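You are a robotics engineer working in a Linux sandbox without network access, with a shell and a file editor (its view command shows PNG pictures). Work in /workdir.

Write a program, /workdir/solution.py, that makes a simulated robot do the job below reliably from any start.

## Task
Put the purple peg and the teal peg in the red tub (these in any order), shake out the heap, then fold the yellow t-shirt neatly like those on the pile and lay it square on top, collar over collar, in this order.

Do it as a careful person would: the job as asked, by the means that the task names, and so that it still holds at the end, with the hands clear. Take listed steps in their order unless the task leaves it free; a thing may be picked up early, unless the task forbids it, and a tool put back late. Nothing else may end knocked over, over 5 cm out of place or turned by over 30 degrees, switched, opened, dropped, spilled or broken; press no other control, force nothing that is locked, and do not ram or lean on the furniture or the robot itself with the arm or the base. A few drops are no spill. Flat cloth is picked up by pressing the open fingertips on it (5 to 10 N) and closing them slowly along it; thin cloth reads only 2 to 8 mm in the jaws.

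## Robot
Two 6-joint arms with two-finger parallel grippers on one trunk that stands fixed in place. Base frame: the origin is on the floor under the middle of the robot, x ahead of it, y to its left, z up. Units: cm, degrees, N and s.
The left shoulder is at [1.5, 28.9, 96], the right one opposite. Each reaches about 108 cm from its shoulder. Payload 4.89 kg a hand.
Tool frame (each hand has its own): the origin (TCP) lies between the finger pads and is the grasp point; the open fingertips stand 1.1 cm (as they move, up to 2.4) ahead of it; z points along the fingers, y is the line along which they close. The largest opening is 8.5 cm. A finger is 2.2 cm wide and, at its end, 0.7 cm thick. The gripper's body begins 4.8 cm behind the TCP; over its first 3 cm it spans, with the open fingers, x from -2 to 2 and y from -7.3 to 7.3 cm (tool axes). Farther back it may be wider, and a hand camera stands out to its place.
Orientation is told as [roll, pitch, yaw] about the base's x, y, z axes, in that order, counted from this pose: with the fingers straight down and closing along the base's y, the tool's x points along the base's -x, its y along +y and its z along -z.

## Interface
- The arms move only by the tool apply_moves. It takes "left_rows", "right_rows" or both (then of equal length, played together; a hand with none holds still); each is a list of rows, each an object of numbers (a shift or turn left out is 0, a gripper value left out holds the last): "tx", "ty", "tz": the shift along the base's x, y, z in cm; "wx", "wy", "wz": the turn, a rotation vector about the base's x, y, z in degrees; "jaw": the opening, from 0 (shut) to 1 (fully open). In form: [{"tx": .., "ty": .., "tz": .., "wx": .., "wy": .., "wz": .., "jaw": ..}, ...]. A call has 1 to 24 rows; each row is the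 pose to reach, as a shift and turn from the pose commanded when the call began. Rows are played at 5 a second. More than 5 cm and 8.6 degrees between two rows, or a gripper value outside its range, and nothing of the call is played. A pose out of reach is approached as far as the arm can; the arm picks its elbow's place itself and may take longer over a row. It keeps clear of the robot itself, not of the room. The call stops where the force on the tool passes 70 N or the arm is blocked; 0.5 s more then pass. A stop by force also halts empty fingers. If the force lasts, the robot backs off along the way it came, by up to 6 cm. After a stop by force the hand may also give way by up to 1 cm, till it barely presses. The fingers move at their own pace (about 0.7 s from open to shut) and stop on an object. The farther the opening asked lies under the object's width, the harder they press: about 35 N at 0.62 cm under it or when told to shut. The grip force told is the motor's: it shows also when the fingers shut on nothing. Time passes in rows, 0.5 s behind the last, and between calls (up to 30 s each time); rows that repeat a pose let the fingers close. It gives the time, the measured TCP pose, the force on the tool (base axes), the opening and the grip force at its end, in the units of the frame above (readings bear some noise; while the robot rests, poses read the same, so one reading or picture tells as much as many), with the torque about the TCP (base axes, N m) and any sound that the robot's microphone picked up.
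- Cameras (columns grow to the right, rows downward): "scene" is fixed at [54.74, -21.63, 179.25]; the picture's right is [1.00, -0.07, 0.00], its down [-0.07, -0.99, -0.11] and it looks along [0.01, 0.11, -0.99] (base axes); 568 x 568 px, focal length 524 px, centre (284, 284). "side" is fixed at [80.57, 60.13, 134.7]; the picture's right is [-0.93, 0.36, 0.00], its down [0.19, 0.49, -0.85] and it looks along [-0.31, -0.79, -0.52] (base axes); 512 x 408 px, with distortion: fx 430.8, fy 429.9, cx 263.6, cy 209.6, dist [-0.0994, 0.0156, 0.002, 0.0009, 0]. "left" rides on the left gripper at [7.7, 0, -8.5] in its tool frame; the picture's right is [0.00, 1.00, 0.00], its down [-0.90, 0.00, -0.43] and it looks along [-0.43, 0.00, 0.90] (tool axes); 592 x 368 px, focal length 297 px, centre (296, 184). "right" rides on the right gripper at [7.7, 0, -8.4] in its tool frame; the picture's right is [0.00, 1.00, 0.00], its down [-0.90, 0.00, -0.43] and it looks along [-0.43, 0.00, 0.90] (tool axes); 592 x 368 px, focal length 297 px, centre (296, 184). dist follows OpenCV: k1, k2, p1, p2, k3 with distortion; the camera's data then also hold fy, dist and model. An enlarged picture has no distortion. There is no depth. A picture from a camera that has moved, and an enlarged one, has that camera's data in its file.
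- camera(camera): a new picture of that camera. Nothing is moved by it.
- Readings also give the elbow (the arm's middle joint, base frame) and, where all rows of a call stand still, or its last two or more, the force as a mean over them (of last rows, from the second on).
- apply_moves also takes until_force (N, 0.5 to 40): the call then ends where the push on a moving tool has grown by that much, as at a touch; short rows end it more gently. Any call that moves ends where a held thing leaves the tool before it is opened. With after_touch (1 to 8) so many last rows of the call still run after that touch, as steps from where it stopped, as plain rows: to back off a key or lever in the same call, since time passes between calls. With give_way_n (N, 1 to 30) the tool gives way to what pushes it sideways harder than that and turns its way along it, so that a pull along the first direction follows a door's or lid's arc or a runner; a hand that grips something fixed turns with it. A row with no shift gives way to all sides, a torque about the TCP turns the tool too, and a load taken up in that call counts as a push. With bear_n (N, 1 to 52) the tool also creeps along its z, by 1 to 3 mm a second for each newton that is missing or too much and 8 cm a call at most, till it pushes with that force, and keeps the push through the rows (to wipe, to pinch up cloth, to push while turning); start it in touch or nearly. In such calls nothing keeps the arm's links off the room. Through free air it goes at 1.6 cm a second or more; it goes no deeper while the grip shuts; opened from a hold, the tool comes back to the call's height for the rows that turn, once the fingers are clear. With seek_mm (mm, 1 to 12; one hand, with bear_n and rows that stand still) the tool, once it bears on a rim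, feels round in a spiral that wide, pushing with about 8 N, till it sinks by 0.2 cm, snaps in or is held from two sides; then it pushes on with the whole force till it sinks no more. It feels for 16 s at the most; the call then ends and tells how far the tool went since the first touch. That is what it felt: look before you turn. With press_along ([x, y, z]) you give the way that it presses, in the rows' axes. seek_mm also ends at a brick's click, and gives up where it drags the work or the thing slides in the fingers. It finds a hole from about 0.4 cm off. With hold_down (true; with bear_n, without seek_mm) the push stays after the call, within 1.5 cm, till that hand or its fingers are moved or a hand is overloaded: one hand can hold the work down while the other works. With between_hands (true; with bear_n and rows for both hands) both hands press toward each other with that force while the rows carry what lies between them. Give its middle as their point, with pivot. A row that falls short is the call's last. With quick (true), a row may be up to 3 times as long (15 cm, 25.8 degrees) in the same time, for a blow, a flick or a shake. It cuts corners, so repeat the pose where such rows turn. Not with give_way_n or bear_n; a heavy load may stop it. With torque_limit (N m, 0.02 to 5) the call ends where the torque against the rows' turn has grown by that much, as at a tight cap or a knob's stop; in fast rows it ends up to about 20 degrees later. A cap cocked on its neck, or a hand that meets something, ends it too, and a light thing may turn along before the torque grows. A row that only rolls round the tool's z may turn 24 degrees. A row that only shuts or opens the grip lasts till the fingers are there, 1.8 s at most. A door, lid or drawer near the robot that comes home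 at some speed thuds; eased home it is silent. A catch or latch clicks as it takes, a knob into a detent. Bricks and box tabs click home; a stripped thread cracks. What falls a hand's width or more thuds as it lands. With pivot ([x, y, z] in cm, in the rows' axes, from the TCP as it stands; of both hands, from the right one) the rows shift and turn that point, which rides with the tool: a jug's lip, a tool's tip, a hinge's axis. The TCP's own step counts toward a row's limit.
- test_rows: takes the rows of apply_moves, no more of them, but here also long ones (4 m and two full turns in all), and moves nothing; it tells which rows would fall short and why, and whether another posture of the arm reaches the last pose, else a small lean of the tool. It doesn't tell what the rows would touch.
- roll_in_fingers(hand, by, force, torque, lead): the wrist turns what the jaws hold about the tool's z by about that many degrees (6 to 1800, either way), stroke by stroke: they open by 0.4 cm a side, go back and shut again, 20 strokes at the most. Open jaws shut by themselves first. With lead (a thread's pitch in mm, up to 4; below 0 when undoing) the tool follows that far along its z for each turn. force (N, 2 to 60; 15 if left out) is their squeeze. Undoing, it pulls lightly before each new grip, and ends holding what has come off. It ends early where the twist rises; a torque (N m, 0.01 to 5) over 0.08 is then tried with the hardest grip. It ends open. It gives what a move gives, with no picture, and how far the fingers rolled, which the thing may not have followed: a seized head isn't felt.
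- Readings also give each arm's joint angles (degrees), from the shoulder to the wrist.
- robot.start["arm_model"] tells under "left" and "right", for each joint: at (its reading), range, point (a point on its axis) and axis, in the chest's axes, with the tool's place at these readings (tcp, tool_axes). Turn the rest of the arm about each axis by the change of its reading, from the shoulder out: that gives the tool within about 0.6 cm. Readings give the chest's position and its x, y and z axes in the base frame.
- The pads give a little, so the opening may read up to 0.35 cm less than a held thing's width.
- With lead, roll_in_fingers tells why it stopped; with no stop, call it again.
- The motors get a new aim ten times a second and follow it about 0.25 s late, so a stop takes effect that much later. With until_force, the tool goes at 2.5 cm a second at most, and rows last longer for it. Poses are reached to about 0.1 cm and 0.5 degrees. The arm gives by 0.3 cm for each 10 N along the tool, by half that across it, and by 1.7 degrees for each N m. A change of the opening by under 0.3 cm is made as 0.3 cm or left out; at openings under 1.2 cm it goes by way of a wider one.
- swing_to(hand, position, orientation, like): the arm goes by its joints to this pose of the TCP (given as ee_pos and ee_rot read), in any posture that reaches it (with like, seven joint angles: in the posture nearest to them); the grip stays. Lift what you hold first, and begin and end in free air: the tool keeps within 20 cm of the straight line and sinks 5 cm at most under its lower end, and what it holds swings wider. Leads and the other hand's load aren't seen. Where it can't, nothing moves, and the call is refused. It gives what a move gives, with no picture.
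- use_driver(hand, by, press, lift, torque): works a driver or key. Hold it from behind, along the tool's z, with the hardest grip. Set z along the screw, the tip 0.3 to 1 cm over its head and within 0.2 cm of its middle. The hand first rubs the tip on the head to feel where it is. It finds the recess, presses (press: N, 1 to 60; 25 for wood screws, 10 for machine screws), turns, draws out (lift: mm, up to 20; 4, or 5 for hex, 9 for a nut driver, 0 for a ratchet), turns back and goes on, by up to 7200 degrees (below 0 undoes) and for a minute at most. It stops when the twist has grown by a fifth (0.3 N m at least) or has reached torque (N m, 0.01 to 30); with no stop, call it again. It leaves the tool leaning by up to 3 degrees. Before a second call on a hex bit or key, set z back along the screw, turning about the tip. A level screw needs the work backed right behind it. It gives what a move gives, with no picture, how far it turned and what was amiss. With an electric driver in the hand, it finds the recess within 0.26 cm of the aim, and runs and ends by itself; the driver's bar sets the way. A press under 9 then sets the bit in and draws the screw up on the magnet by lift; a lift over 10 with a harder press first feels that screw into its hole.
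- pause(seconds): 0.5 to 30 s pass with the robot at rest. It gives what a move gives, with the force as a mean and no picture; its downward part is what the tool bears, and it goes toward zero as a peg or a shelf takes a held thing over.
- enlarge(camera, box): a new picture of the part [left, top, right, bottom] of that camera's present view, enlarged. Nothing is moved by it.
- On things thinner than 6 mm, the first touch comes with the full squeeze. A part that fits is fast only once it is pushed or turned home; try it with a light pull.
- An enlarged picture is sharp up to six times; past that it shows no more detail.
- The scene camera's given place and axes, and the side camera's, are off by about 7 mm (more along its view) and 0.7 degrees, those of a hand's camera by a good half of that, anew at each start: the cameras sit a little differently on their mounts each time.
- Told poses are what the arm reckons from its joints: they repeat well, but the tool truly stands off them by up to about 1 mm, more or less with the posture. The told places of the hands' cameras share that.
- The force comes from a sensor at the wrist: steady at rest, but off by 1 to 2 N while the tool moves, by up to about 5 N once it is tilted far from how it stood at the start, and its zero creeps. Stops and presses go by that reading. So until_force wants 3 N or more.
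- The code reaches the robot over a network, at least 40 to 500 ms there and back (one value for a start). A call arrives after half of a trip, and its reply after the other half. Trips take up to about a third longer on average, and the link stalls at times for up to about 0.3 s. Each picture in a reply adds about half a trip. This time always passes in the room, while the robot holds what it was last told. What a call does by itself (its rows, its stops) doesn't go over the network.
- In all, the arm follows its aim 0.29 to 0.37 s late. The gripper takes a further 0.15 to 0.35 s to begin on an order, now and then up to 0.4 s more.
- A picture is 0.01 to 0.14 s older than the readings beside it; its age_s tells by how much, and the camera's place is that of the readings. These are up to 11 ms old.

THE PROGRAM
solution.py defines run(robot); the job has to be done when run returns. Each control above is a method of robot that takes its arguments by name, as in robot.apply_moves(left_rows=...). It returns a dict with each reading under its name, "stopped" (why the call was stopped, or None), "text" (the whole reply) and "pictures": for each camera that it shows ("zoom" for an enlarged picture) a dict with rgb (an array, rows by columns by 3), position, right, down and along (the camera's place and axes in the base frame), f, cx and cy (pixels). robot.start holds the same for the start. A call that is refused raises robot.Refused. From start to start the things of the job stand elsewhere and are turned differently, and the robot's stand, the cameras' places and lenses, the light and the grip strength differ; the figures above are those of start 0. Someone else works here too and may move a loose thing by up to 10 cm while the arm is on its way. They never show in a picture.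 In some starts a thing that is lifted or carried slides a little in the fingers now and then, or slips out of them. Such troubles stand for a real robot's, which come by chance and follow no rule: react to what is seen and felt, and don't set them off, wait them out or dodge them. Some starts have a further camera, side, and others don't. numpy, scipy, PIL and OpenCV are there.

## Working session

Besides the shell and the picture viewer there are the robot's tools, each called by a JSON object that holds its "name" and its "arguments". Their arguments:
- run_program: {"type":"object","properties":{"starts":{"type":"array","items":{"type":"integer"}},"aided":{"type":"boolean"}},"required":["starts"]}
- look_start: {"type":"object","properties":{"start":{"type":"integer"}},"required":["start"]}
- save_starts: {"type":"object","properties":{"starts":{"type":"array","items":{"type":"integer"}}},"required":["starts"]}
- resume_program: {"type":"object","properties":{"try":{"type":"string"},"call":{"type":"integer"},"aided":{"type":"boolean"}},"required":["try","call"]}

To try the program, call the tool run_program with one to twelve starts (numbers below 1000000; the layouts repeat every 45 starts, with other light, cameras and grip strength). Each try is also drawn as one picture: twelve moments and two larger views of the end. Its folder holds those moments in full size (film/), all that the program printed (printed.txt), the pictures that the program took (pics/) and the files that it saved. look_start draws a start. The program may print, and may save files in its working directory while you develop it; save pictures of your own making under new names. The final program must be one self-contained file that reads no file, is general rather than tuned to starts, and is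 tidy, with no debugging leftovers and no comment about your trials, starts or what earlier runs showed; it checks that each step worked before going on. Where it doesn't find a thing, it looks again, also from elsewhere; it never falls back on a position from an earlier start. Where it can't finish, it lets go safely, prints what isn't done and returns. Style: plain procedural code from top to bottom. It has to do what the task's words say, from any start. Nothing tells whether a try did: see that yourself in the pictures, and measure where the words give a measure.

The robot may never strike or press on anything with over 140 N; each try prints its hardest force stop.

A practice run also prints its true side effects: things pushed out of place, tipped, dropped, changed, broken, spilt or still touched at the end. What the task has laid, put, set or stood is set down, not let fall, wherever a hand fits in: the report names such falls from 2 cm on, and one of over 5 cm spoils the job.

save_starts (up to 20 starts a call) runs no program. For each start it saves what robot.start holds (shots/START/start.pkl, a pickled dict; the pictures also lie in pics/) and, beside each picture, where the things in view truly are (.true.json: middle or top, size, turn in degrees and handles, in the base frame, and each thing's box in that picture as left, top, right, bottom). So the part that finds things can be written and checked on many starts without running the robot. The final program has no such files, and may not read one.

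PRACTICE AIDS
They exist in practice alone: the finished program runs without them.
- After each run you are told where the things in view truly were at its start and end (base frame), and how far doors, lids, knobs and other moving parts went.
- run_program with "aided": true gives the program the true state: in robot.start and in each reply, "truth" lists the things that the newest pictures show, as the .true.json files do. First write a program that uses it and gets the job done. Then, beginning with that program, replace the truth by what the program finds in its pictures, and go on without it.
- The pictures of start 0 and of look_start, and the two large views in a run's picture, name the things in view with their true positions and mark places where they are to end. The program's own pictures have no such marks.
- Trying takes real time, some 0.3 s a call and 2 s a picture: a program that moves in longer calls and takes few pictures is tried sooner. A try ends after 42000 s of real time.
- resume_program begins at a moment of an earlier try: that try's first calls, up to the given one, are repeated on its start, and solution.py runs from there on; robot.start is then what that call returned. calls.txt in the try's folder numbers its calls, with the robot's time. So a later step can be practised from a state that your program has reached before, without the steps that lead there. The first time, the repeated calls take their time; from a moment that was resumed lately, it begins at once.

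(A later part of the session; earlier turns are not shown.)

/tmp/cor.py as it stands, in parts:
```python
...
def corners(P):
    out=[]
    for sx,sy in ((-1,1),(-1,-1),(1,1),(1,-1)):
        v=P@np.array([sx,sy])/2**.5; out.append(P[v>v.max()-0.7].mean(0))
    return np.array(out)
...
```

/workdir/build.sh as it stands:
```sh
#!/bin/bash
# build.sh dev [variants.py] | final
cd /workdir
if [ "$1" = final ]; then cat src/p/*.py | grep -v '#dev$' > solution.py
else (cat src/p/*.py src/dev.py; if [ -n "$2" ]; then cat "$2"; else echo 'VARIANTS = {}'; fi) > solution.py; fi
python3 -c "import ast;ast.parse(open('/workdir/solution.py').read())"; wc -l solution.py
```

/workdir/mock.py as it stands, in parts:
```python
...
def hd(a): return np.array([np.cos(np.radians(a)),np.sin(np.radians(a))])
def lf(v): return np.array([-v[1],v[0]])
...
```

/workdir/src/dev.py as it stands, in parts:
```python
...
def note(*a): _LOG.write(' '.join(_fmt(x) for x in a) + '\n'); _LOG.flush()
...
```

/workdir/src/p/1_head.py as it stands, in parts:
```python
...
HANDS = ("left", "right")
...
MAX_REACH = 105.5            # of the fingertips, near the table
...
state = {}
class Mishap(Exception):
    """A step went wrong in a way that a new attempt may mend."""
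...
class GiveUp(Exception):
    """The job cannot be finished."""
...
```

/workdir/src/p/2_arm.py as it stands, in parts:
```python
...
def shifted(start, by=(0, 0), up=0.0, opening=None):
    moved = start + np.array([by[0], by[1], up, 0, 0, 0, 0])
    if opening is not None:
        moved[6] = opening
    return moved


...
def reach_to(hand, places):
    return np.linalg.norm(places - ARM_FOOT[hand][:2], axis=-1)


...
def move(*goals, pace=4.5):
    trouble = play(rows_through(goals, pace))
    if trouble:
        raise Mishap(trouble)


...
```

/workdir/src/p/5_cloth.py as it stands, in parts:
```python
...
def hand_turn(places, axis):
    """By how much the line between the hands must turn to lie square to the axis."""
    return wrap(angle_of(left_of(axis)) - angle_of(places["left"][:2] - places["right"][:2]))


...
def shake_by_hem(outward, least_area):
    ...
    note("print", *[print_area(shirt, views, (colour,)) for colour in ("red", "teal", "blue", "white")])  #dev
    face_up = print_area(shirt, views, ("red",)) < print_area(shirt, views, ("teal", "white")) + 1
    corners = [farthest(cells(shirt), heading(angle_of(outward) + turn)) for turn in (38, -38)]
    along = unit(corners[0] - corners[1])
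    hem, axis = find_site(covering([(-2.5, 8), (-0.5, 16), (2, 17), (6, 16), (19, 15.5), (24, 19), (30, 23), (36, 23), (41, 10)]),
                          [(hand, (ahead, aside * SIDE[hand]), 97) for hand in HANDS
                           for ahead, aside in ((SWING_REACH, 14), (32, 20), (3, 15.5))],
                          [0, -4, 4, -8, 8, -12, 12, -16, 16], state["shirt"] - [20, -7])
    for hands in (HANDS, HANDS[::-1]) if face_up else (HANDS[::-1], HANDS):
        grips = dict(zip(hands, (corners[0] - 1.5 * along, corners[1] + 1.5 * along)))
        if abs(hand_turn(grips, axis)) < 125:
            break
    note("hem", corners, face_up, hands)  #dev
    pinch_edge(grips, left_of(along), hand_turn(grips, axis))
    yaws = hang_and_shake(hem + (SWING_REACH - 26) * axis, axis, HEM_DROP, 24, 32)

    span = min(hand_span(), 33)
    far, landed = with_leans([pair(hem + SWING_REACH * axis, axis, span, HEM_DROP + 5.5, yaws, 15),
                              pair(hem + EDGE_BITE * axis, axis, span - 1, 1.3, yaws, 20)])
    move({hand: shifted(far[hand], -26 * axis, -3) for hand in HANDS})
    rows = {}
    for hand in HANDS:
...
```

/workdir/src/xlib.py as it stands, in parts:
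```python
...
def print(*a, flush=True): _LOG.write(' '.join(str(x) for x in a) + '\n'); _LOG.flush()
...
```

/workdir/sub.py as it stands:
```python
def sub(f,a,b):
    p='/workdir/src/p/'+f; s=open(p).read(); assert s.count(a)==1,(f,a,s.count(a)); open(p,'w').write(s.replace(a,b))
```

```bash
cd /workdir; cat mock.py | head -120; ls /tmp/mk | head -30; grep -E "^(error|TUG|misfit|laid)" /tmp/mk/*start5/log.txt | tail
```

```text
import pickle,sys,os,json,numpy as np,cv2,time
from scipy.spatial.transform import Rotation as Rot
src=open('/workdir/solution.py').read()
D=np.diag([-1.,1,-1]); HN=('left','right')
def hd(a): return np.array([np.cos(np.radians(a)),np.sin(np.radians(a))])
def lf(v): return np.array([-v[1],v[0]])
def rect(c,yaw,a,b): e=hd(yaw);f=lf(e); return np.array([c+e*a/2*i+f*b/2*j for i,j in((1,1),(-1,1),(-1,-1),(1,-1))])
def layout(no):
    tr={}
    for c in ('scene','left','right','side'):
        for t in json.load(open(f'/workdir/shots/{no}/pics/000_{c}.true.json'))['things']: tr[t['name']]=t
    return {**pickle.load(open('/workdir/layouts.pkl','rb'))[no],**tr}
class Refused(Exception): pass
class R:
    Refused=Refused
    def __init__(s,no,g):
        s.g=g; s.start=pickle.load(open(f'/workdir/shots/{no}/start.pkl','rb')); tr=layout(no); s.no=no
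        s.H=H=np.array(tr['yellow t-shirt']['centre'][:2]); get=lambda k,d:(np.array(tr[k]['centre'][:2]),tr[k]['yaw']) if k in tr else d
        s.o={'tub':get('red tub',0),'purple':get('purple peg',0),'teal':get('teal peg',0),'basket':get('small washing basket',(H+[-8,32],-135)),'pile':get('folded blue t-shirt',(H+[22.5,-38.5],-42))}
        s.p={h:(np.array(s.start[h+'_ee_pos']),Rot.from_euler('xyz',s.start[h+'_ee_rot'],degrees=True).as_matrix()@D) for h in HN}
        s.w={h:8.5 for h in HN}; s.held={h:None for h in HN}; s.t=0; s.stage=0; s.sg=1 if tr['yellow t-shirt']['neck'][0]>H[0] else -1; s.worst=0
        s.shirt=[(H+s.sg*np.array([[11.5,-5],[10.5,3.5],[4,4],[0,9],[-8,4],[-12,2],[-9,-3],[-3,-7]]),0,0.6,(205,175,70)),(rect(H,0,9,8),0,9,(205,175,70))]
    def rep(s,stopped=None):
        r={'clock':round(s.t,1),'text':'','stopped':stopped,'pictures':{}}
        for h in HN:
            r[h+'_ee_pos']=s.p[h][0].tolist(); r[h+'_ee_rot']=Rot.from_matrix(s.p[h][1]@D).as_euler('xyz',degrees=True).tolist(); r[h+'_width']=s.w[h]; r[h+'_contact_force']=[0,0,0]; r[h+'_finger_force']=0
        return r
    def tip(s,h): return s.p[h][0]+2.4*s.p[h][1][:,2]
    def released(s):
        Y=(205,175,70); a,b=s.tip('left')[:2],s.tip('right')[:2]; m=(a+b)/2; l=(a-b)/np.linalg.norm(a-b); ax=-lf(l); s.stage+=1
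        if s.stage==3 and s.g.get('FORCE_REDO') and not hasattr(s,'redone'): s.stage=1; s.redone=1; s.sg=-1
        P=lambda pts,o,ax:np.array([o+p*ax+q*lf(ax) for p,q in pts])
        if s.stage==1:
            s.shirt=[(P([(-1,20),(4,19),(23,14.5),(23,-14.5),(4,-19),(-1,-20)],m,ax),0,.6,Y)]
            s.shirt+=[(P([(1,2),(4,2),(4,-2),(1,-2)],m,ax),.6,.6,(225,85,55))] if s.sg>0 else [(P([(1,8),(4,8),(4,-8),(1,-8)],m,ax),.6,.6,(225,220,210))]
        else:
            if s.stage==2: s.fr=(m-2.7*ax,ax)
            half=lambda f:[(0,6.6),(40,8.6),(41,6),(39,0)] if f else [(0,15.5),(25,15.5),(23,18.5),(31,22.5),(38.5,15.5),(41,6),(39,0)]
            if s.stage<6: s.shirt=[(P(half(s.stage>3)+[(p,-q) for p,q in half(s.stage>4)[::-1]],*s.fr),0,.6,Y)]

            if s.stage==6: s.shirt=[(P([(-17,7.6),(4,8.8),(4,-8.8),(-17,-7.6)],m,ax),0,2,Y)]
            if s.stage==7: s.shirt=[(P([(-3,8.3),(19,9.3),(19,-9.3),(-3,-8.3)],m,-ax),0,2,Y),(P([(-1,7),(2,7),(2,-7),(-1,-7)],m,-ax),2,2,(225,220,210))]
            if s.stage>=8:
                c,y=s.o['pile']; k=s.stage-8
                s.shirt=[(P([(-11+2.5*(k==0),9.5-2.5*(k==0)),(11,9.5),(11,-9.5),(-11+2.5*(k<2),-9.5+2.5*(k<2))],c,hd(y+90)),4.2,6.3,Y)]
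    def apply_moves(s,until_force=None,quick=False,**k):
        n=None; base=dict(s.p); stopped=None; k={h:k[h+'_rows'] for h in HN if h+'_rows' in k}; ns={len(v) for v in k.values()}
        assert len(ns)==1 and 1<=min(ns)<=24,ns
        for i in range(min(ns)):
            rel=False; s.t+=.2
            for h,rows in k.items():
                w=rows[i]; p=base[h][0]+[w['tx'],w['ty'],w['tz']]; Rr=Rot.from_rotvec(np.radians([w['wx'],w['wy'],w['wz']])).as_matrix()@base[h][1]
                q=3 if quick else 1
                assert np.linalg.norm(p-s.p[h][0])<=5*q and np.degrees(Rot.from_matrix(Rr@s.p[h][1].T).magnitude())<=8.6*q,'step'
                s.p[h]=(p,Rr); t=s.tip(h)
                fl=78.2 if np.linalg.norm(t[:2]-s.o['pile'][0])<9 else 74
                if until_force and until_force<20 and t[2]<fl: s.p[h]=(p+[0,0,fl-t[2]],Rr); stopped='touch'
                if s.held[h] in s.o: s.o[s.held[h]]=(t[:2],np.degrees(np.arctan2(-Rr[1,0],-Rr[0,0])))
                if 'jaw' in w:
                    assert 0<=w['jaw']<=1; j=w['jaw']*8.5
                    if j<1.4 and not s.held[h] and t[2]<80.5:
                        for c in ('purple','teal'):
                            if np.linalg.norm(t[:2]-s.o[c][0])<1.5: s.held[h]=c
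                        if j<.1 and not s.held[h] and np.linalg.norm(s.o['tub'][0]-s.o['teal'][0])<6 and t[2]<(80.5 if s.stage>=8 else 76): s.held[h]='cloth'
                    if j>2 and s.held[h]: rel|=s.held[h]=='cloth'; s.held[h]=None
                    s.w[h]=j if not s.held[h] else .4 if s.held[h]=='cloth' else 1.64
            if until_force==3 and np.linalg.norm(s.tip('left')-s.tip('right'))>(28 if s.stage==1 else 41): stopped='taut'
            if rel and not getattr(s,'slipped',0)==1: s.released()
            elif rel: s.slipped=2
            if os.environ.get('SLIP')==str(s.stage) and not hasattr(s,'slipped') and s.held['right']=='cloth' and s.tip('right')[2]>float(os.environ.get('Z',80)):
                s.held['right']=None; s.w['right']=0; s.slipped=1 if s.held['left'] else 2; stopped='the held thing left the tool'
            s.check()
            if stopped: break
        s.t+=.7
        return s.rep(stopped)
    def check(s):
        g=s.g; st=g['state']
        if 'table' not in st: return
        old=st['reply']; st['reply']=s.rep(); sh=[g['arm_balls'](h,g['measured_pose'](h,st[h][3])[None]) for h in HN]; o=g['overlap'](sh[0][0],sh[1][0])[0]
        if max(o,sh[0][1][0],sh[1][1][0])>0.9: s.bad.append((round(s.t,1),[f for f in (sys._getframe(i).f_code.co_name for i in (3,4,5)) if f not in('play','move')][0],s.stage,round(o,1),round(sh[0][1][0],1),round(sh[1][1][0],1)))
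        st['reply']=old
    def camera(s,camera):
        p=dict(s.start['pictures'][camera])
        if camera in HN:
            t,Rr=s.p[camera]; p.update(position=t+Rr@[7.7,0,-8.5],right=Rr@[0,1,0],down=Rr@[-.903,0,-.43],along=Rr@[-.43,0,.903])
            im=np.full((368,592,3),(120,117,110),'u1')
            def draw(poly,z0,z1,col):
                poly=np.vstack([np.linspace(a,b,40) for a,b in zip(poly,np.roll(poly,-1,0))]); out=[]
                for z in np.linspace(z0,z1,max(1,int((z1-z0)*2))):
                    d=np.c_[poly,np.full(len(poly),74+z)]-p['position']; w=d@p['along']; ok=w>2
                    if ok.sum()>2: cv2.fillPoly(im,[np.rint(np.c_[p['cx']+p['f']*(d@p['right'])/w,p['cy']+p['f']*(d@p['down'])/w][ok]*8).astype('i4')],col,cv2.LINE_AA,3)
            c=s.H+[-49,7]; u=hd(-45);v=hd(45)
            draw(np.array([c,c+u*160,c+u*160+v*72,c+v*72]),0,0,(200,170,125))
            draw(rect(*s.o['basket'],28,19),0,8.5,(225,222,210)); draw(rect(*s.o['tub'],15,9),0,3,(175,65,50))
            draw(rect(*s.o['pile'],18.9,22.9),0,2.1,(50,85,55)); draw(rect(*s.o['pile'],18.9,22.9),2.1,4.2,(85,130,190))
            c,y=s.o['pile']; draw(np.array([c+a*hd(y+90)+b*hd(y) for a,b in [(9,5),(6,0),(9,-5),(6.8,0)]]),4.2,4.2,(60,95,150))
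            for k,col in (('purple',(140,85,185)),('teal',(55,165,150))):
                if k not in s.held.values(): draw(rect(*s.o[k],8.4,1.8),0,1.6,col)
            if 'cloth' not in s.held.values():
                for l in s.shirt: draw(*l)
            elif s.stage==7:
                y=np.degrees(np.arctan2(-s.p['right'][1][1,0],-s.p['right'][1][0,0])); draw(s.tip('right')[:2]+np.array([[-3,-2.8],[19,-3],[19,15.5],[-3,14]])@np.array([hd(y+90),hd(y+180)]),0,2,(205,175,70))
            p['rgb']=im
        r=s.rep(); r['pictures']={camera:p}; s.t+=.3; return r
    def enlarge(s,camera,box): assert box[0]<box[2] and box[1]<box[3],box; r=s.camera(camera); r['pictures']={'zoom':r['pictures'][camera]}; return r
    def pause(s,seconds): s.t+=seconds; return s.rep()
if __name__=='__main__':
  for no in map(int,sys.argv[1:]):
    d=f'/tmp/mk/x_start{no}'; os.makedirs(d,exist_ok=True); os.chdir(d); os.system('rm -f *'); g={}; exec(compile(src,'solution.py','exec'),g)
    g.update(eval(os.environ.get('V','{}'))); r=R(no%45,g); r.bad=[]; t0=time.process_time(); g['run'](r)
    bad={}
    for b in [b for b in r.bad if 'peg' not in b[1]]: k=b[1:3]; bad[k]=np.maximum(bad.get(k,0),b[3:]).round(1)
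    print('start',no,'sim',round(r.t),'cpu',round(time.process_time()-t0,1),'stage',r.stage,{k:v.tolist() for k,v in bad.items()})
x_start0
x_start1
x_start10
x_start11
x_start12
x_start13
x_start135
x_start136
x_start137
x_start138
x_start139
x_start14
x_start141
x_start142
x_start144
x_start145
x_start146
x_start149
x_start15
x_start152
x_start16
x_start17
x_start18
x_start180
x_start183
x_start184
x_start185
x_start188
x_start189
x_start19
laid {origin:[ 98.5 -51. ] axis:<47.9> width:17.63 length:20.88 middle:[105.5 -43.3] area:371.7}
error [ 0.6 -0.1 -2. ] None 0.5857 -0.4143
misfit 3.024 [-9.8 -9.7 11.1  9.6]
```

```bash
cd /workdir; python3 - <<'EOF'
s=open('mock.py').read()
s=s.replace("P([(-11+2.5*(k==0),9.5-2.5*(k==0)),(11,9.5),(11,-9.5),(-11+2.5*(k<2),-9.5+2.5*(k<2))],c,hd(y+90))","P([(-11.5,9.5),(12,9.5),(12,-9.5),(-11.5,-9.5)],c+(2*hd(y+90)+1.5*hd(y))*(k==0),hd(y+90+12*(k==0)))")
s=s.replace("            if s.stage==6:","""            if s.stage==2 and os.environ.get('STRAY') and not hasattr(s,'stray'):
                s.stray=1; s.stage=1; a=float(os.environ['STRAY']); e=np.array([np.cos(np.radians(a))*ax+np.sin(np.radians(a))*lf(ax)])[0]
                s.shirt=[(P([(16,15.5),(-5,15.5),(-12,21),(-17,5),(-17,-5),(-12,-21),(-5,-15.5),(16,-15.5)],m+16*ax,e),0,.6,Y)]
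            if s.stage==6:""")
open('mock.py','w').write(s)
EOF
(STRAY=0 python3 mock.py 1 2 3 > /tmp/c.txt 2>&1 & STRAY=-95 python3 mock.py 4 5 6 > /tmp/d.txt 2>&1; wait); cat /tmp/c.txt /tmp/d.txt; for n in 1 2 3 4 5 6; do grep -E "^(stray|hem|MIS|error|TUG|misfit|  TIGHT)" /tmp/mk/x_start$n/log.txt | cut -c1-200; echo; done
```

```text
start 1 sim 283 cpu 10.7 stage 9 {}
start 2 sim 281 cpu 10.7 stage 9 {}
start 3 sim 281 cpu 9.5 stage 9 {}
Not done: shake out the heap, fold the t-shirt, lay it square on the pile (the shirt would not lie flat).
start 4 sim 355 cpu 14.2 stage 9 {('travel', 2): [0.0, 0.0, 1.4], ('pinch', 2): [0.0, 0.0, 2.3], ('hang_and_shake', 2): [0.0, 0.0, 1.6], ('travel', 4): [0.0, 1.5, 0.0], ('pinch', 4): [0.0, 3.3, 0.0], ('hang_and_shake', 4): [0.0, 1.6, 0.0], ('travel', 8): [7.4, 83.1, 18.8], ('pinch', 8): [6.1, 85.7, 20.3], ('hang_and_shake', 8): [7.7, 80.1, 17.6], ('draw_taut', 8): [0.9, 0.0, 0.0], ('shake_by_ends', 8): [0.6, 12.3, 1.6], ('release', 9): [0.0, 12.3, 1.6], ('travel', 9): [0.0, 7.4, 0.0]}
start 5 sim 280 cpu 11.6 stage 9 {('travel', 1): [0.0, 14.3, 0.0], ('pinch', 1): [0.0, 17.0, 0.0], ('hang_and_shake', 1): [0.0, 11.4, 0.0]}
Not done: fold the t-shirt, lay it square on the pile (a side of the shirt would not fold in).
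start 6 sim 419 cpu 11.8 stage 13 {('travel', 4): [0.0, 1.5, 0.0], ('pinch', 4): [0.0, 1.7, 0.0], ('hang_and_shake', 4): [0.0, 1.6, 0.0], ('travel', 8): [0.0, 51.8, 33.8], ('pinch', 8): [0.0, 54.6, 34.7], ('hang_and_shake', 8): [0.0, 49.8, 29.7], ('shake_by_hem', 8): [0.0, 0.0, 1.0], ('travel', 9): [0.0, 56.6, 0.0], ('pinch', 9): [0.0, 61.8, 0.0], ('carry_over', 9): [0.0, 52.4, 0.0], ('travel', 10): [0.0, 54.3, 0.0], ('pinch', 10): [0.0, 59.5, 0.0], ('carry_over', 10): [0.0, 50.3, 0.0], ('travel', 11): [0.0, 55.0, 0.0], ('pinch', 11): [0.0, 60.2, 0.0], ('carry_over', 11): [0.0, 50.9, 0.0], ('travel', 12): [0.0, 54.8, 0.0], ('pinch', 12): [0.0, 60.0, 0.0], ('carry_over', 12): [0.0, 50.8, 0.0]}
hem [[59.5  1.6] [88.2  1.9]] True [left right]
stray hem 0 0.8866
hem [[94.3  8.2] [ 94.3 -22.2]] True [left right]
error [ 1.6 -1.6  9.9] [1 2.2 3.84] 9.048 0.2303
TUG 1 [2.2 3.8] [ 91.2 -47.6  78.5 -34.1   0.    0.    0. ] [ 86.9 -46.3  79.7 -34.1   0.    0.    0. ]
error [-0.4 -0.1 -2.1] None 0.3627 -0.6373
misfit 0.7901 [-12.8 -10.1  11.9  10. ]

hem [[58.5 -0.4] [87.2 -0.1]] True [left right]
stray hem 0 0.8784
hem [[96.3 13.2] [ 96.3 -17.2]] True [left right]
error [ 1.7 -1.6  9.8] [1 2.2 3.84] 9.279 0.2444
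TUG 1 [2.2 3.8] [ 95.6 -41.1  78.4 -30.2   0.    0.    0. ] [ 91.3 -40.2  79.6 -30.2   0.    0.    0. ]
error [-0.3 -0.1 -2. ] None 0.2805 -0.7195
misfit 0.6917 [-12.8 -10.3  12.1  10.1]

hem [[62.5  2.6] [91.2  2.9]] False [right left]
stray hem 8 0.8653
hem [[96.   6.8] [100.1 -23.2]] True [left right]
error [ 1.7 -1.7  9.8] [1 2.4 3.78] 9.763 0.3219
TUG 1 [2.4 3.8] [ 99.1 -51.7  78.4 -42.2   5.9  -5.4   0. ] [ 94.9 -50.   79.5 -42.2   5.9  -5.4   0. ]
error [-0.3 -0.2 -2.1] None 0.2955 -0.7045
misfit 0.6858 [-12.9 -10.5  12.3  10.2]

hem [[56.5 -0.4] [85.2 -0.1]] True [left right]
stray hem -96 0.8643
hem [[54.9 11.8] [86.8 12.1]] False [right left]
  TIGHT pinch<pinch_edge overlap 0 strain [0 2.152] [85.3 11.5 74.   0.6  0.   0.   4.2] [56.9 11.6 74.6 40.6 27.4 23.4  4.2]
stray hem -90 0.8864
hem [[ 86.1 -25.4] [ 55.8 -25.5]] False [right left]
stray hem -12 0.7548
  TIGHT pinch<pinch_heap overlap 0 strain [3.3 0] [ 64.7  12.6  74.4 -60.   -4.    6.9   5.5] [ 84.2 -23.5  74.2 -60.    0.   -0.    5.5]
  TIGHT hang_and_shake<shake_by_ends overlap 0 strain [0.65 0] [ 64.7  12.6  81.8 -60.    0.    0.    0. ] [ 84.2 -23.5  81.8 -60.    0.    0.    0. ]
MISHAP the shirt is still wrapped up
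MISHAP the shirt is still wrapped up
hem [[ 62.9 -20. ] [ 79.7 -20.1]] True [left right]
stray hem 45 0.6654
  TIGHT pinch<pinch_heap overlap 6.045 strain [84.31 18.73] [ 95.  -58.   75.1 -31.   48.  -28.8   5.5] [118.1 -53.3  75.2 -11.   58.9 -11.4   5.5]
  TIGHT raised<travel overlap 5.755 strain [74.92 10.77] [ 95.3 -58.2  89.  -31.   48.  -43.8   5.5] [118.5 -53.4  89.  -11.   63.9 -11.4   5.5]
  TIGHT hang_and_shake<shake_by_ends overlap 6.717 strain [75.14 13.25] [ 95.  -58.   81.8 -31.   40.  -45.    0. ] [118.1 -53.3  81.8 -11.   55.  -10.    0. ]
  TIGHT hang_and_shake<shake_by_ends overlap 4.596 strain [55.68 0] [ 91.9 -53.2  91.  -32.1  45.  -50.    0. ] [114.9 -49.   91.  -12.1  70.   10.    0. ]
  TIGHT hang_and_shake<shake_by_ends overlap 0 strain [26.77 0] [ 86.6 -45.1  98.8 -34.   45.  -55.    0. ] [109.5 -41.7  98.8 -14.   40.    5.    0. ]
  TIGHT shake_by_ends<persist overlap 0 strain [12.31 1.6] [ 67.5 -51.4  76.  -38.5  30.  -45.    0. ] [106.5 -48.6  76.  -18.5  25.    5.    0. ]
  TIGHT release<shake_by_ends overlap 0 strain [11.73 1.6] [ 67.3 -51.5  76.3 -38.5  30.  -45.    5. ] [106.5 -49.1  76.3 -18.5  25.    5.    5. ]
  TIGHT release<shake_by_ends overlap 0 strain [8.841 0] [ 67.2 -51.5  81.  -38.5  30.  -55.    5. ] [106.5 -49.3  81.  -18.5  25.    5.    5. ]
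  TIGHT raised<travel overlap 0 strain [6.385 0] [ 67.2 -51.5  89.  -38.5  35.  -55.    5. ] [106.5 -49.3  89.  -18.5  30.    5.    5. ]
MISHAP the shirt is still wrapped up

hem [[64.  -0.5] [92.3 -4.5]] True [left right]
stray hem -92 0.8671
hem [[ 97.3 -24.7] [ 67.  -24.1]] True [left right]
  TIGHT pinch<pinch_edge overlap 0 strain [16.28 0] [ 96.3 -24.4  74.9 -31.2  44.5 -26.9   4.2] [ 68.6 -23.5  74.   -1.2   0.   -0.    4.2]
  TIGHT raised<travel overlap 0 strain [7.88 0] [ 96.5 -24.5  89.  -31.2  49.5 -41.9   4.2] [ 68.6 -23.5  89.   -1.2   0.    0.    4.2]
  TIGHT hang_and_shake<shake_by_hem overlap 0 strain [5.992 0] [ 96.3 -22.9  84.6 -31.2  50.  -35.    0. ] [ 68.6 -22.   84.6  -1.2   0.    0.    0. ]
error [ 1.7 -1.6 10. ] [1 2.2 3.84] 9.329 0.2351
TUG 1 [2.2 3.8] [ 95.6 -48.1  78.4 -30.2   0.    0.    0. ] [ 91.3 -47.2  79.6 -30.2   0.    0.    0. ]
error [-0.4 -0.1 -2.1] None 0.3242 -0.6758
misfit 0.7012 [-12.8 -10.3  12.1  10.1]

hem [[62.1  1.6] [90.6 -0.3]] False [right left]
stray hem -96 0.8634
hem [[61.7 14.2] [93.2 11.8]] False [right left]
stray hem -93 0.8547
hem [[69.2 15.6] [93.2 11.8]] True [left right]
  TIGHT pinch<pinch_edge overlap 0 strain [1.6 0] [71.1 15.1 74.8 31.  41.1 24.7  4.2] [92.1 11.6 74.5 11.  27.5  5.3  4.2]
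stray hem -6 0.863
MISHAP the shirt is still wrapped up
MISHAP the shirt is still wrapped up
hem [[106.1 -28.8] [124.7 -41.4]] True [left right]
  TIGHT pinch<pinch_edge overlap 0 strain [53.86 34.15] [107.5 -30.5  74.9 -34.2  46.3 -31.5   4.2] [123.7 -41.   74.9   5.8  51.7   5.3   4.2]
  TIGHT raised<travel overlap 0 strain [46.09 24.74] [107.6 -30.6  89.  -34.2  51.3 -41.5   4.2] [123.8 -41.   89.    5.8  66.7   0.3   4.2]
  TIGHT hang_and_shake<shake_by_hem overlap 0 strain [46.58 22.98] [106.7 -31.7  84.6 -34.2  50.  -40.    0. ] [122.8 -42.2  84.6   5.8  60.    0.    0. ]
  TIGHT hang_and_shake<shake_by_hem overlap 0 strain [24.99 5.031] [102.  -26.8  97.4 -40.3  55.  -40.    0. ] [117.5 -39.4  97.4  -0.3  70.    5.    0. ]
  TIGHT shake_by_hem<persist overlap 0 strain [0 0.9904] [102.2  11.3 119.  -75.1  44.4 -20.9   0. ] [111.  -19.5 119.  -35.1  74.4   9.1   0. ]
  TIGHT pinch<pinch_edge overlap 0 strain [57.67 0] [106.5 -30.3  74.9  -9.4  51.3  -8.5   4.2] [ 52.  -36.  112.    0.    0.    0.    8.5]
  TIGHT raised<travel overlap 0 strain [43.24 0] [106.6 -30.4  89.   -9.4  51.3 -38.5   4.2] [ 52.  -36.  112.    0.    0.    0.    8.5]
  TIGHT pinch<pinch_edge overlap 0 strain [55.4 0] [106.8 -28.7  74.9  -9.4  51.3  -8.5   4.2] [ 52.  -36.  112.    0.    0.    0.    8.5]
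  TIGHT raised<travel overlap 0 strain [41.26 0] [107.  -28.8  89.   -9.4  51.3 -38.5   4.2] [ 52.  -36.  112.    0.    0.    0.    8.5]
  TIGHT pinch<pinch_edge overlap 0 strain [56.09 0] [106.9 -29.   74.9  -9.4  51.3  -8.5   4.2] [ 52.  -36.  112.    0.    0.    0.    8.5]
  TIGHT raised<travel overlap 0 strain [41.93 0] [107.1 -29.   89.   -9.4  51.3 -38.5   4.2] [ 52.  -36.  112.    0.    0.    0.    8.5]
  TIGHT pinch<pinch_edge overlap 0 strain [55.87 0] [106.8 -29.   74.9  -9.4  51.3  -8.5   4.2] [ 52.  -36.  112.    0.    0.    0.    8.5]
  TIGHT raised<travel overlap 0 strain [41.7 0] [107.  -29.   89.   -9.4  51.3 -38.5   4.2] [ 52.  -36.  112.    0.    0.    0.    8.5]
```

```bash
cd /workdir; PYTHONPATH=/workdir python3 - <<'EOF'
from sub import sub
sub('5_cloth.py','''    for hands in (HANDS, HANDS[::-1]) if face_up else (HANDS[::-1], HANDS):
        grips = dict(zip(hands, (corners[0] - 1.5 * along, corners[1] + 1.5 * along)))
        if abs(hand_turn(grips, axis)) < 125:
            break
    note("hem", corners, face_up, hands)  #dev
''','''    ways = [dict(zip(hands, (corners[0] - 1.5 * along, corners[1] + 1.5 * along))) for hands in (HANDS, HANDS[::-1])]
    grips = min(ways if face_up else ways[::-1],
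                key=lambda way: (abs(hand_turn(way, axis)) > 125, max(reach_to(hand, way[hand]) for hand in HANDS) > MAX_REACH))
    note("hem", corners, face_up, grips)  #dev
''')
import re,glob,numpy as np
R=[]
for f in glob.glob('runs/01[6-9]_start*/log.txt')+glob.glob('runs/02*_start*/log.txt'):
    for l in open(f):
        if l.startswith('hem '):
            v=np.array([float(x) for x in re.findall(r'-?\d+\.?\d*',l)][:4]).reshape(2,2); up='True' in l
            L,Rr=(v if up else v[::-1]); R.append((np.linalg.norm(L-[6,42]),np.linalg.norm(Rr-[6,-42]))); break
print(np.max(R,0),len(R))
EOF
./build.sh dev;  (STRAY=-95 python3 mock.py 5 > /tmp/c.txt 2>&1 & python3 mock.py 3 11 > /tmp/d.txt 2>&1; wait); cat /tmp/c.txt /tmp/d.txt; cat src/v19.py
```

```text
[99.24459683 97.92589035] 72
1545 solution.py
start 5 sim 282 cpu 9.0 stage 9 {}
start 3 sim 255 cpu 7.1 stage 9 {}
start 11 sim 259 cpu 9.4 stage 9 {}
VARIANTS = {n: dict(FORCE_WRAP=1) for n in (412, 417)}
```

```bash
cd /workdir; for d in runs/01[6-9]_start* runs/02*_start*; do grep -B1 -E "^(MISHAP|MISSED)" $d/log.txt | grep -E "^  \." | awk -v d=$(basename $d) '{print d, $2}' ; done | sort | uniq -c | awk '{print $2,$3,$1}' | paste - - - ; for d in runs/021_start*; do echo $(basename $d) $(grep -oE "clk [0-9.]+ real [0-9]+" $d/log.txt | tail -1); done; grep -B12 -m1 "^MISHAP" runs/021_start527/log.txt | cut -c1-260
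```

```text
016_start274 pinch<pinch_edge 1	016_start274 travel<pinch 3	016_start280 put_peg_in_tub<put_pegs_in_tub 1
017_start318 travel<home_in 3	017_start329 travel<home_in 1	017_start335 put_peg_in_tub<put_pegs_in_tub 1
018_start364 hang_and_shake<shake_by_ends 2	018_start364 travel<look 1	018_start371 travel<home_in 1
018_start376 pinch<pinch_heap 1	018_start386 put_peg_in_tub<put_pegs_in_tub 1	018_start389 release<carry_over 1
019_start407 put_peg_in_tub<put_pegs_in_tub 1	019_start407 travel<home_in 1	019_start408 pinch<pinch_edge 1
019_start412 hang_and_shake<shake_by_hem 3	019_start412 pinch<pinch_edge 3	019_start412 pinch<pinch_heap 3
019_start412 release<shake_by_ends 1	019_start417 hang_and_shake<shake_by_hem 2	019_start417 release<shake_by_ends 1
019_start420 pinch<pinch_edge 1	019_start420 put_peg_in_tub<put_pegs_in_tub 1	019_start420 travel<home_in 1
020_start30 put_peg_in_tub<put_pegs_in_tub 1	020_start31 travel<home_in 1	020_start34 hang_and_shake<shake_by_hem 1
020_start476 put_peg_in_tub<put_pegs_in_tub 1	020_start476 travel<home_in 1	021_start497 pinch<pinch_heap 1
021_start506 put_peg_in_tub<put_pegs_in_tub 1	021_start527 draw_taut<hang_and_shake 2	021_start527 shake_by_hem<persist 1
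021_start528 put_peg_in_tub<put_pegs_in_tub 1		
021_start497 clk 305.3 real 6563
021_start498 clk 303.1 real 6465
021_start506 clk 301.2 real 6053
021_start514 clk 306 real 6690
021_start516 clk 307.8 real 6465
021_start520 clk 366.2 real 7239
021_start524 clk 349.4 real 7220
021_start525 clk 307 real 6474
021_start526 clk 329.1 real 7106
021_start527 clk 456.3 real 9513
021_start528 clk 372.6 real 7308
021_start529 clk 354.9 real 7356
collar detail 0.0158 0.0057
pile felt {origin:[100.1 -42.4] axis:<53.2> width:17.51 length:21.15 middle:[106.9 -33.4] sides:[9.004 8.894] area:360.3 height:3.827}
  . travel<look n15  clk 92.2 real 326 | [ 58.6  11.  122.4 -32.8   7.6  -4.2] F[ 0.7  0.4 -0.9] w8.51 | [ 58.6  -8.3 122.5  33.2   7.5   5. ] F[ 0.1 -0.1  0.3] w8.51  
  . travel<look n2  clk 95 real 338 | [ 66.5  11.1 122.6 -32.8   7.6  -4.3] F[-0.2  0.6  0.4] w8.51 | [ 66.6  -8.3 122.6  33.2   7.5   5. ] F[-0.4  0.   0.5] w8.51  
TRUTH heap {centre:[81.8 1.2 77.2] top_z:85.1 own_corners:[[87 7.2 74.1] [82.5 1.4 74.1] [71.3 4.7 74.1] [91.1 -0.3 74.1]] lies_open:0.21 neck:[74.2 -3.1 74.5]}
site 0.5282 [ 74. -22.] 90
ends {left:[72.5  3.7] right:[91.   0.1]}
  . travel<pinch n13  clk 99.9 real 375 | [ 72.9   3.5  76.5 -15.   15.5  -3.8] F[ 0.8  0.3 -0.2] w5.50 | [ 91.5  -0.   76.4 -15.   11.8  -2.8] F[0.  0.3 0.3] w5.50  
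  . pinch<pinch_heap n3 {until_force:28} clk 101.8 real 476 | [ 73.    3.5  74.2 -14.9  15.6  -3.7] F[1.1 0.8 1.2] w5.50 | [ 91.4  -0.   74.2 -15.   11.8  -2.7] F[-0.8 -0.7  3.1] w5.57  
  . pinch<pinch_heap n1  clk 104 real 618 | [ 72.8   3.6  74.6 -15.   15.5  -3.9] F[1.  0.4 0.2] w1.57 | [ 91.3   0.   74.6 -14.9  11.7  -2.9] F[-0.9  0.5  3.2] w0.70  
  . hang_and_shake<shake_by_ends n12  clk 107.4 real 840 | [ 58.    3.  105.   -4.2   0.    0.3] F[0.2 0.6 0.2] w0.67 | [ 90.    3.  105.   -4.   40.   19.9] F[-0.2  0.6  0.6] w0.67  
  . draw_taut<hang_and_shake n12 {until_force:3} clk 110.7 real 998 | [ 52.9   3.  105.   -4.2  -0.1   0.3] F[ 0.1  0.4 -0.2] w0.67 | [ 95.2   2.9 105.1  -4.   40.2  20. ] F[0.2 0.3 1.3] w0.00 stopped in row 12 (right hand): the force on the tool changed by as
MISHAP the cloth slipped out of the fingers
```

```bash
cd /workdir; cat >> src/dev.py <<'EOF'
MAX_CLOCK = 440
FORCE_DROP = 0
_brief = brief
def brief(r, n, options):
    global MAX_CLOCK
    _brief(r, n, options)
    if r['clock'] > MAX_CLOCK: MAX_CLOCK = 1e9; raise GiveUp('dev clock')
_hang = hang_and_shake
def hang_and_shake(*a):
    global FORCE_DROP
    y = _hang(*a)
    if FORCE_DROP:
        FORCE_DROP -= 1; move({'right': shifted(state['right'], opening=4.0)}); raise Mishap('forced drop')
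    return y
EOF
echo 'VARIANTS = {547: dict(FORCE_WRAP=1), 552: dict(FORCE_DROP=1)}' > src/v22.py; ./build.sh dev src/v22.py; rm -rf bak/p_022; cp -r src/p bak/p_022; (V="dict(FORCE_DROP=1)" python3 mock.py 5 > /tmp/c.txt 2>&1 & python3 mock.py 543 > /tmp/d.txt 2>&1; wait); cut -c1-300 /tmp/c.txt /tmp/d.txt
```

```text
1559 solution.py
Not done: fold the t-shirt, lay it square on the pile (a side of the shirt would not fold in).
start 5 sim 394 cpu 12.5 stage 14 {('pinch', 6): [0.0, 1.6, 0.0], ('travel', 8): [7.6, 76.5, 29.7], ('pinch', 8): [6.2, 78.2, 31.2], ('hang_and_shake', 8): [8.6, 72.1, 28.4], ('draw_taut', 8): [1.3, 0.0, 0.0], ('shake_by_ends', 8): [0.0, 0.0, 1.6], ('release', 9): [0.0, 0.0, 1.6], ('travel', 9): [2.
start 543 sim 255 cpu 8.4 stage 9 {}
```

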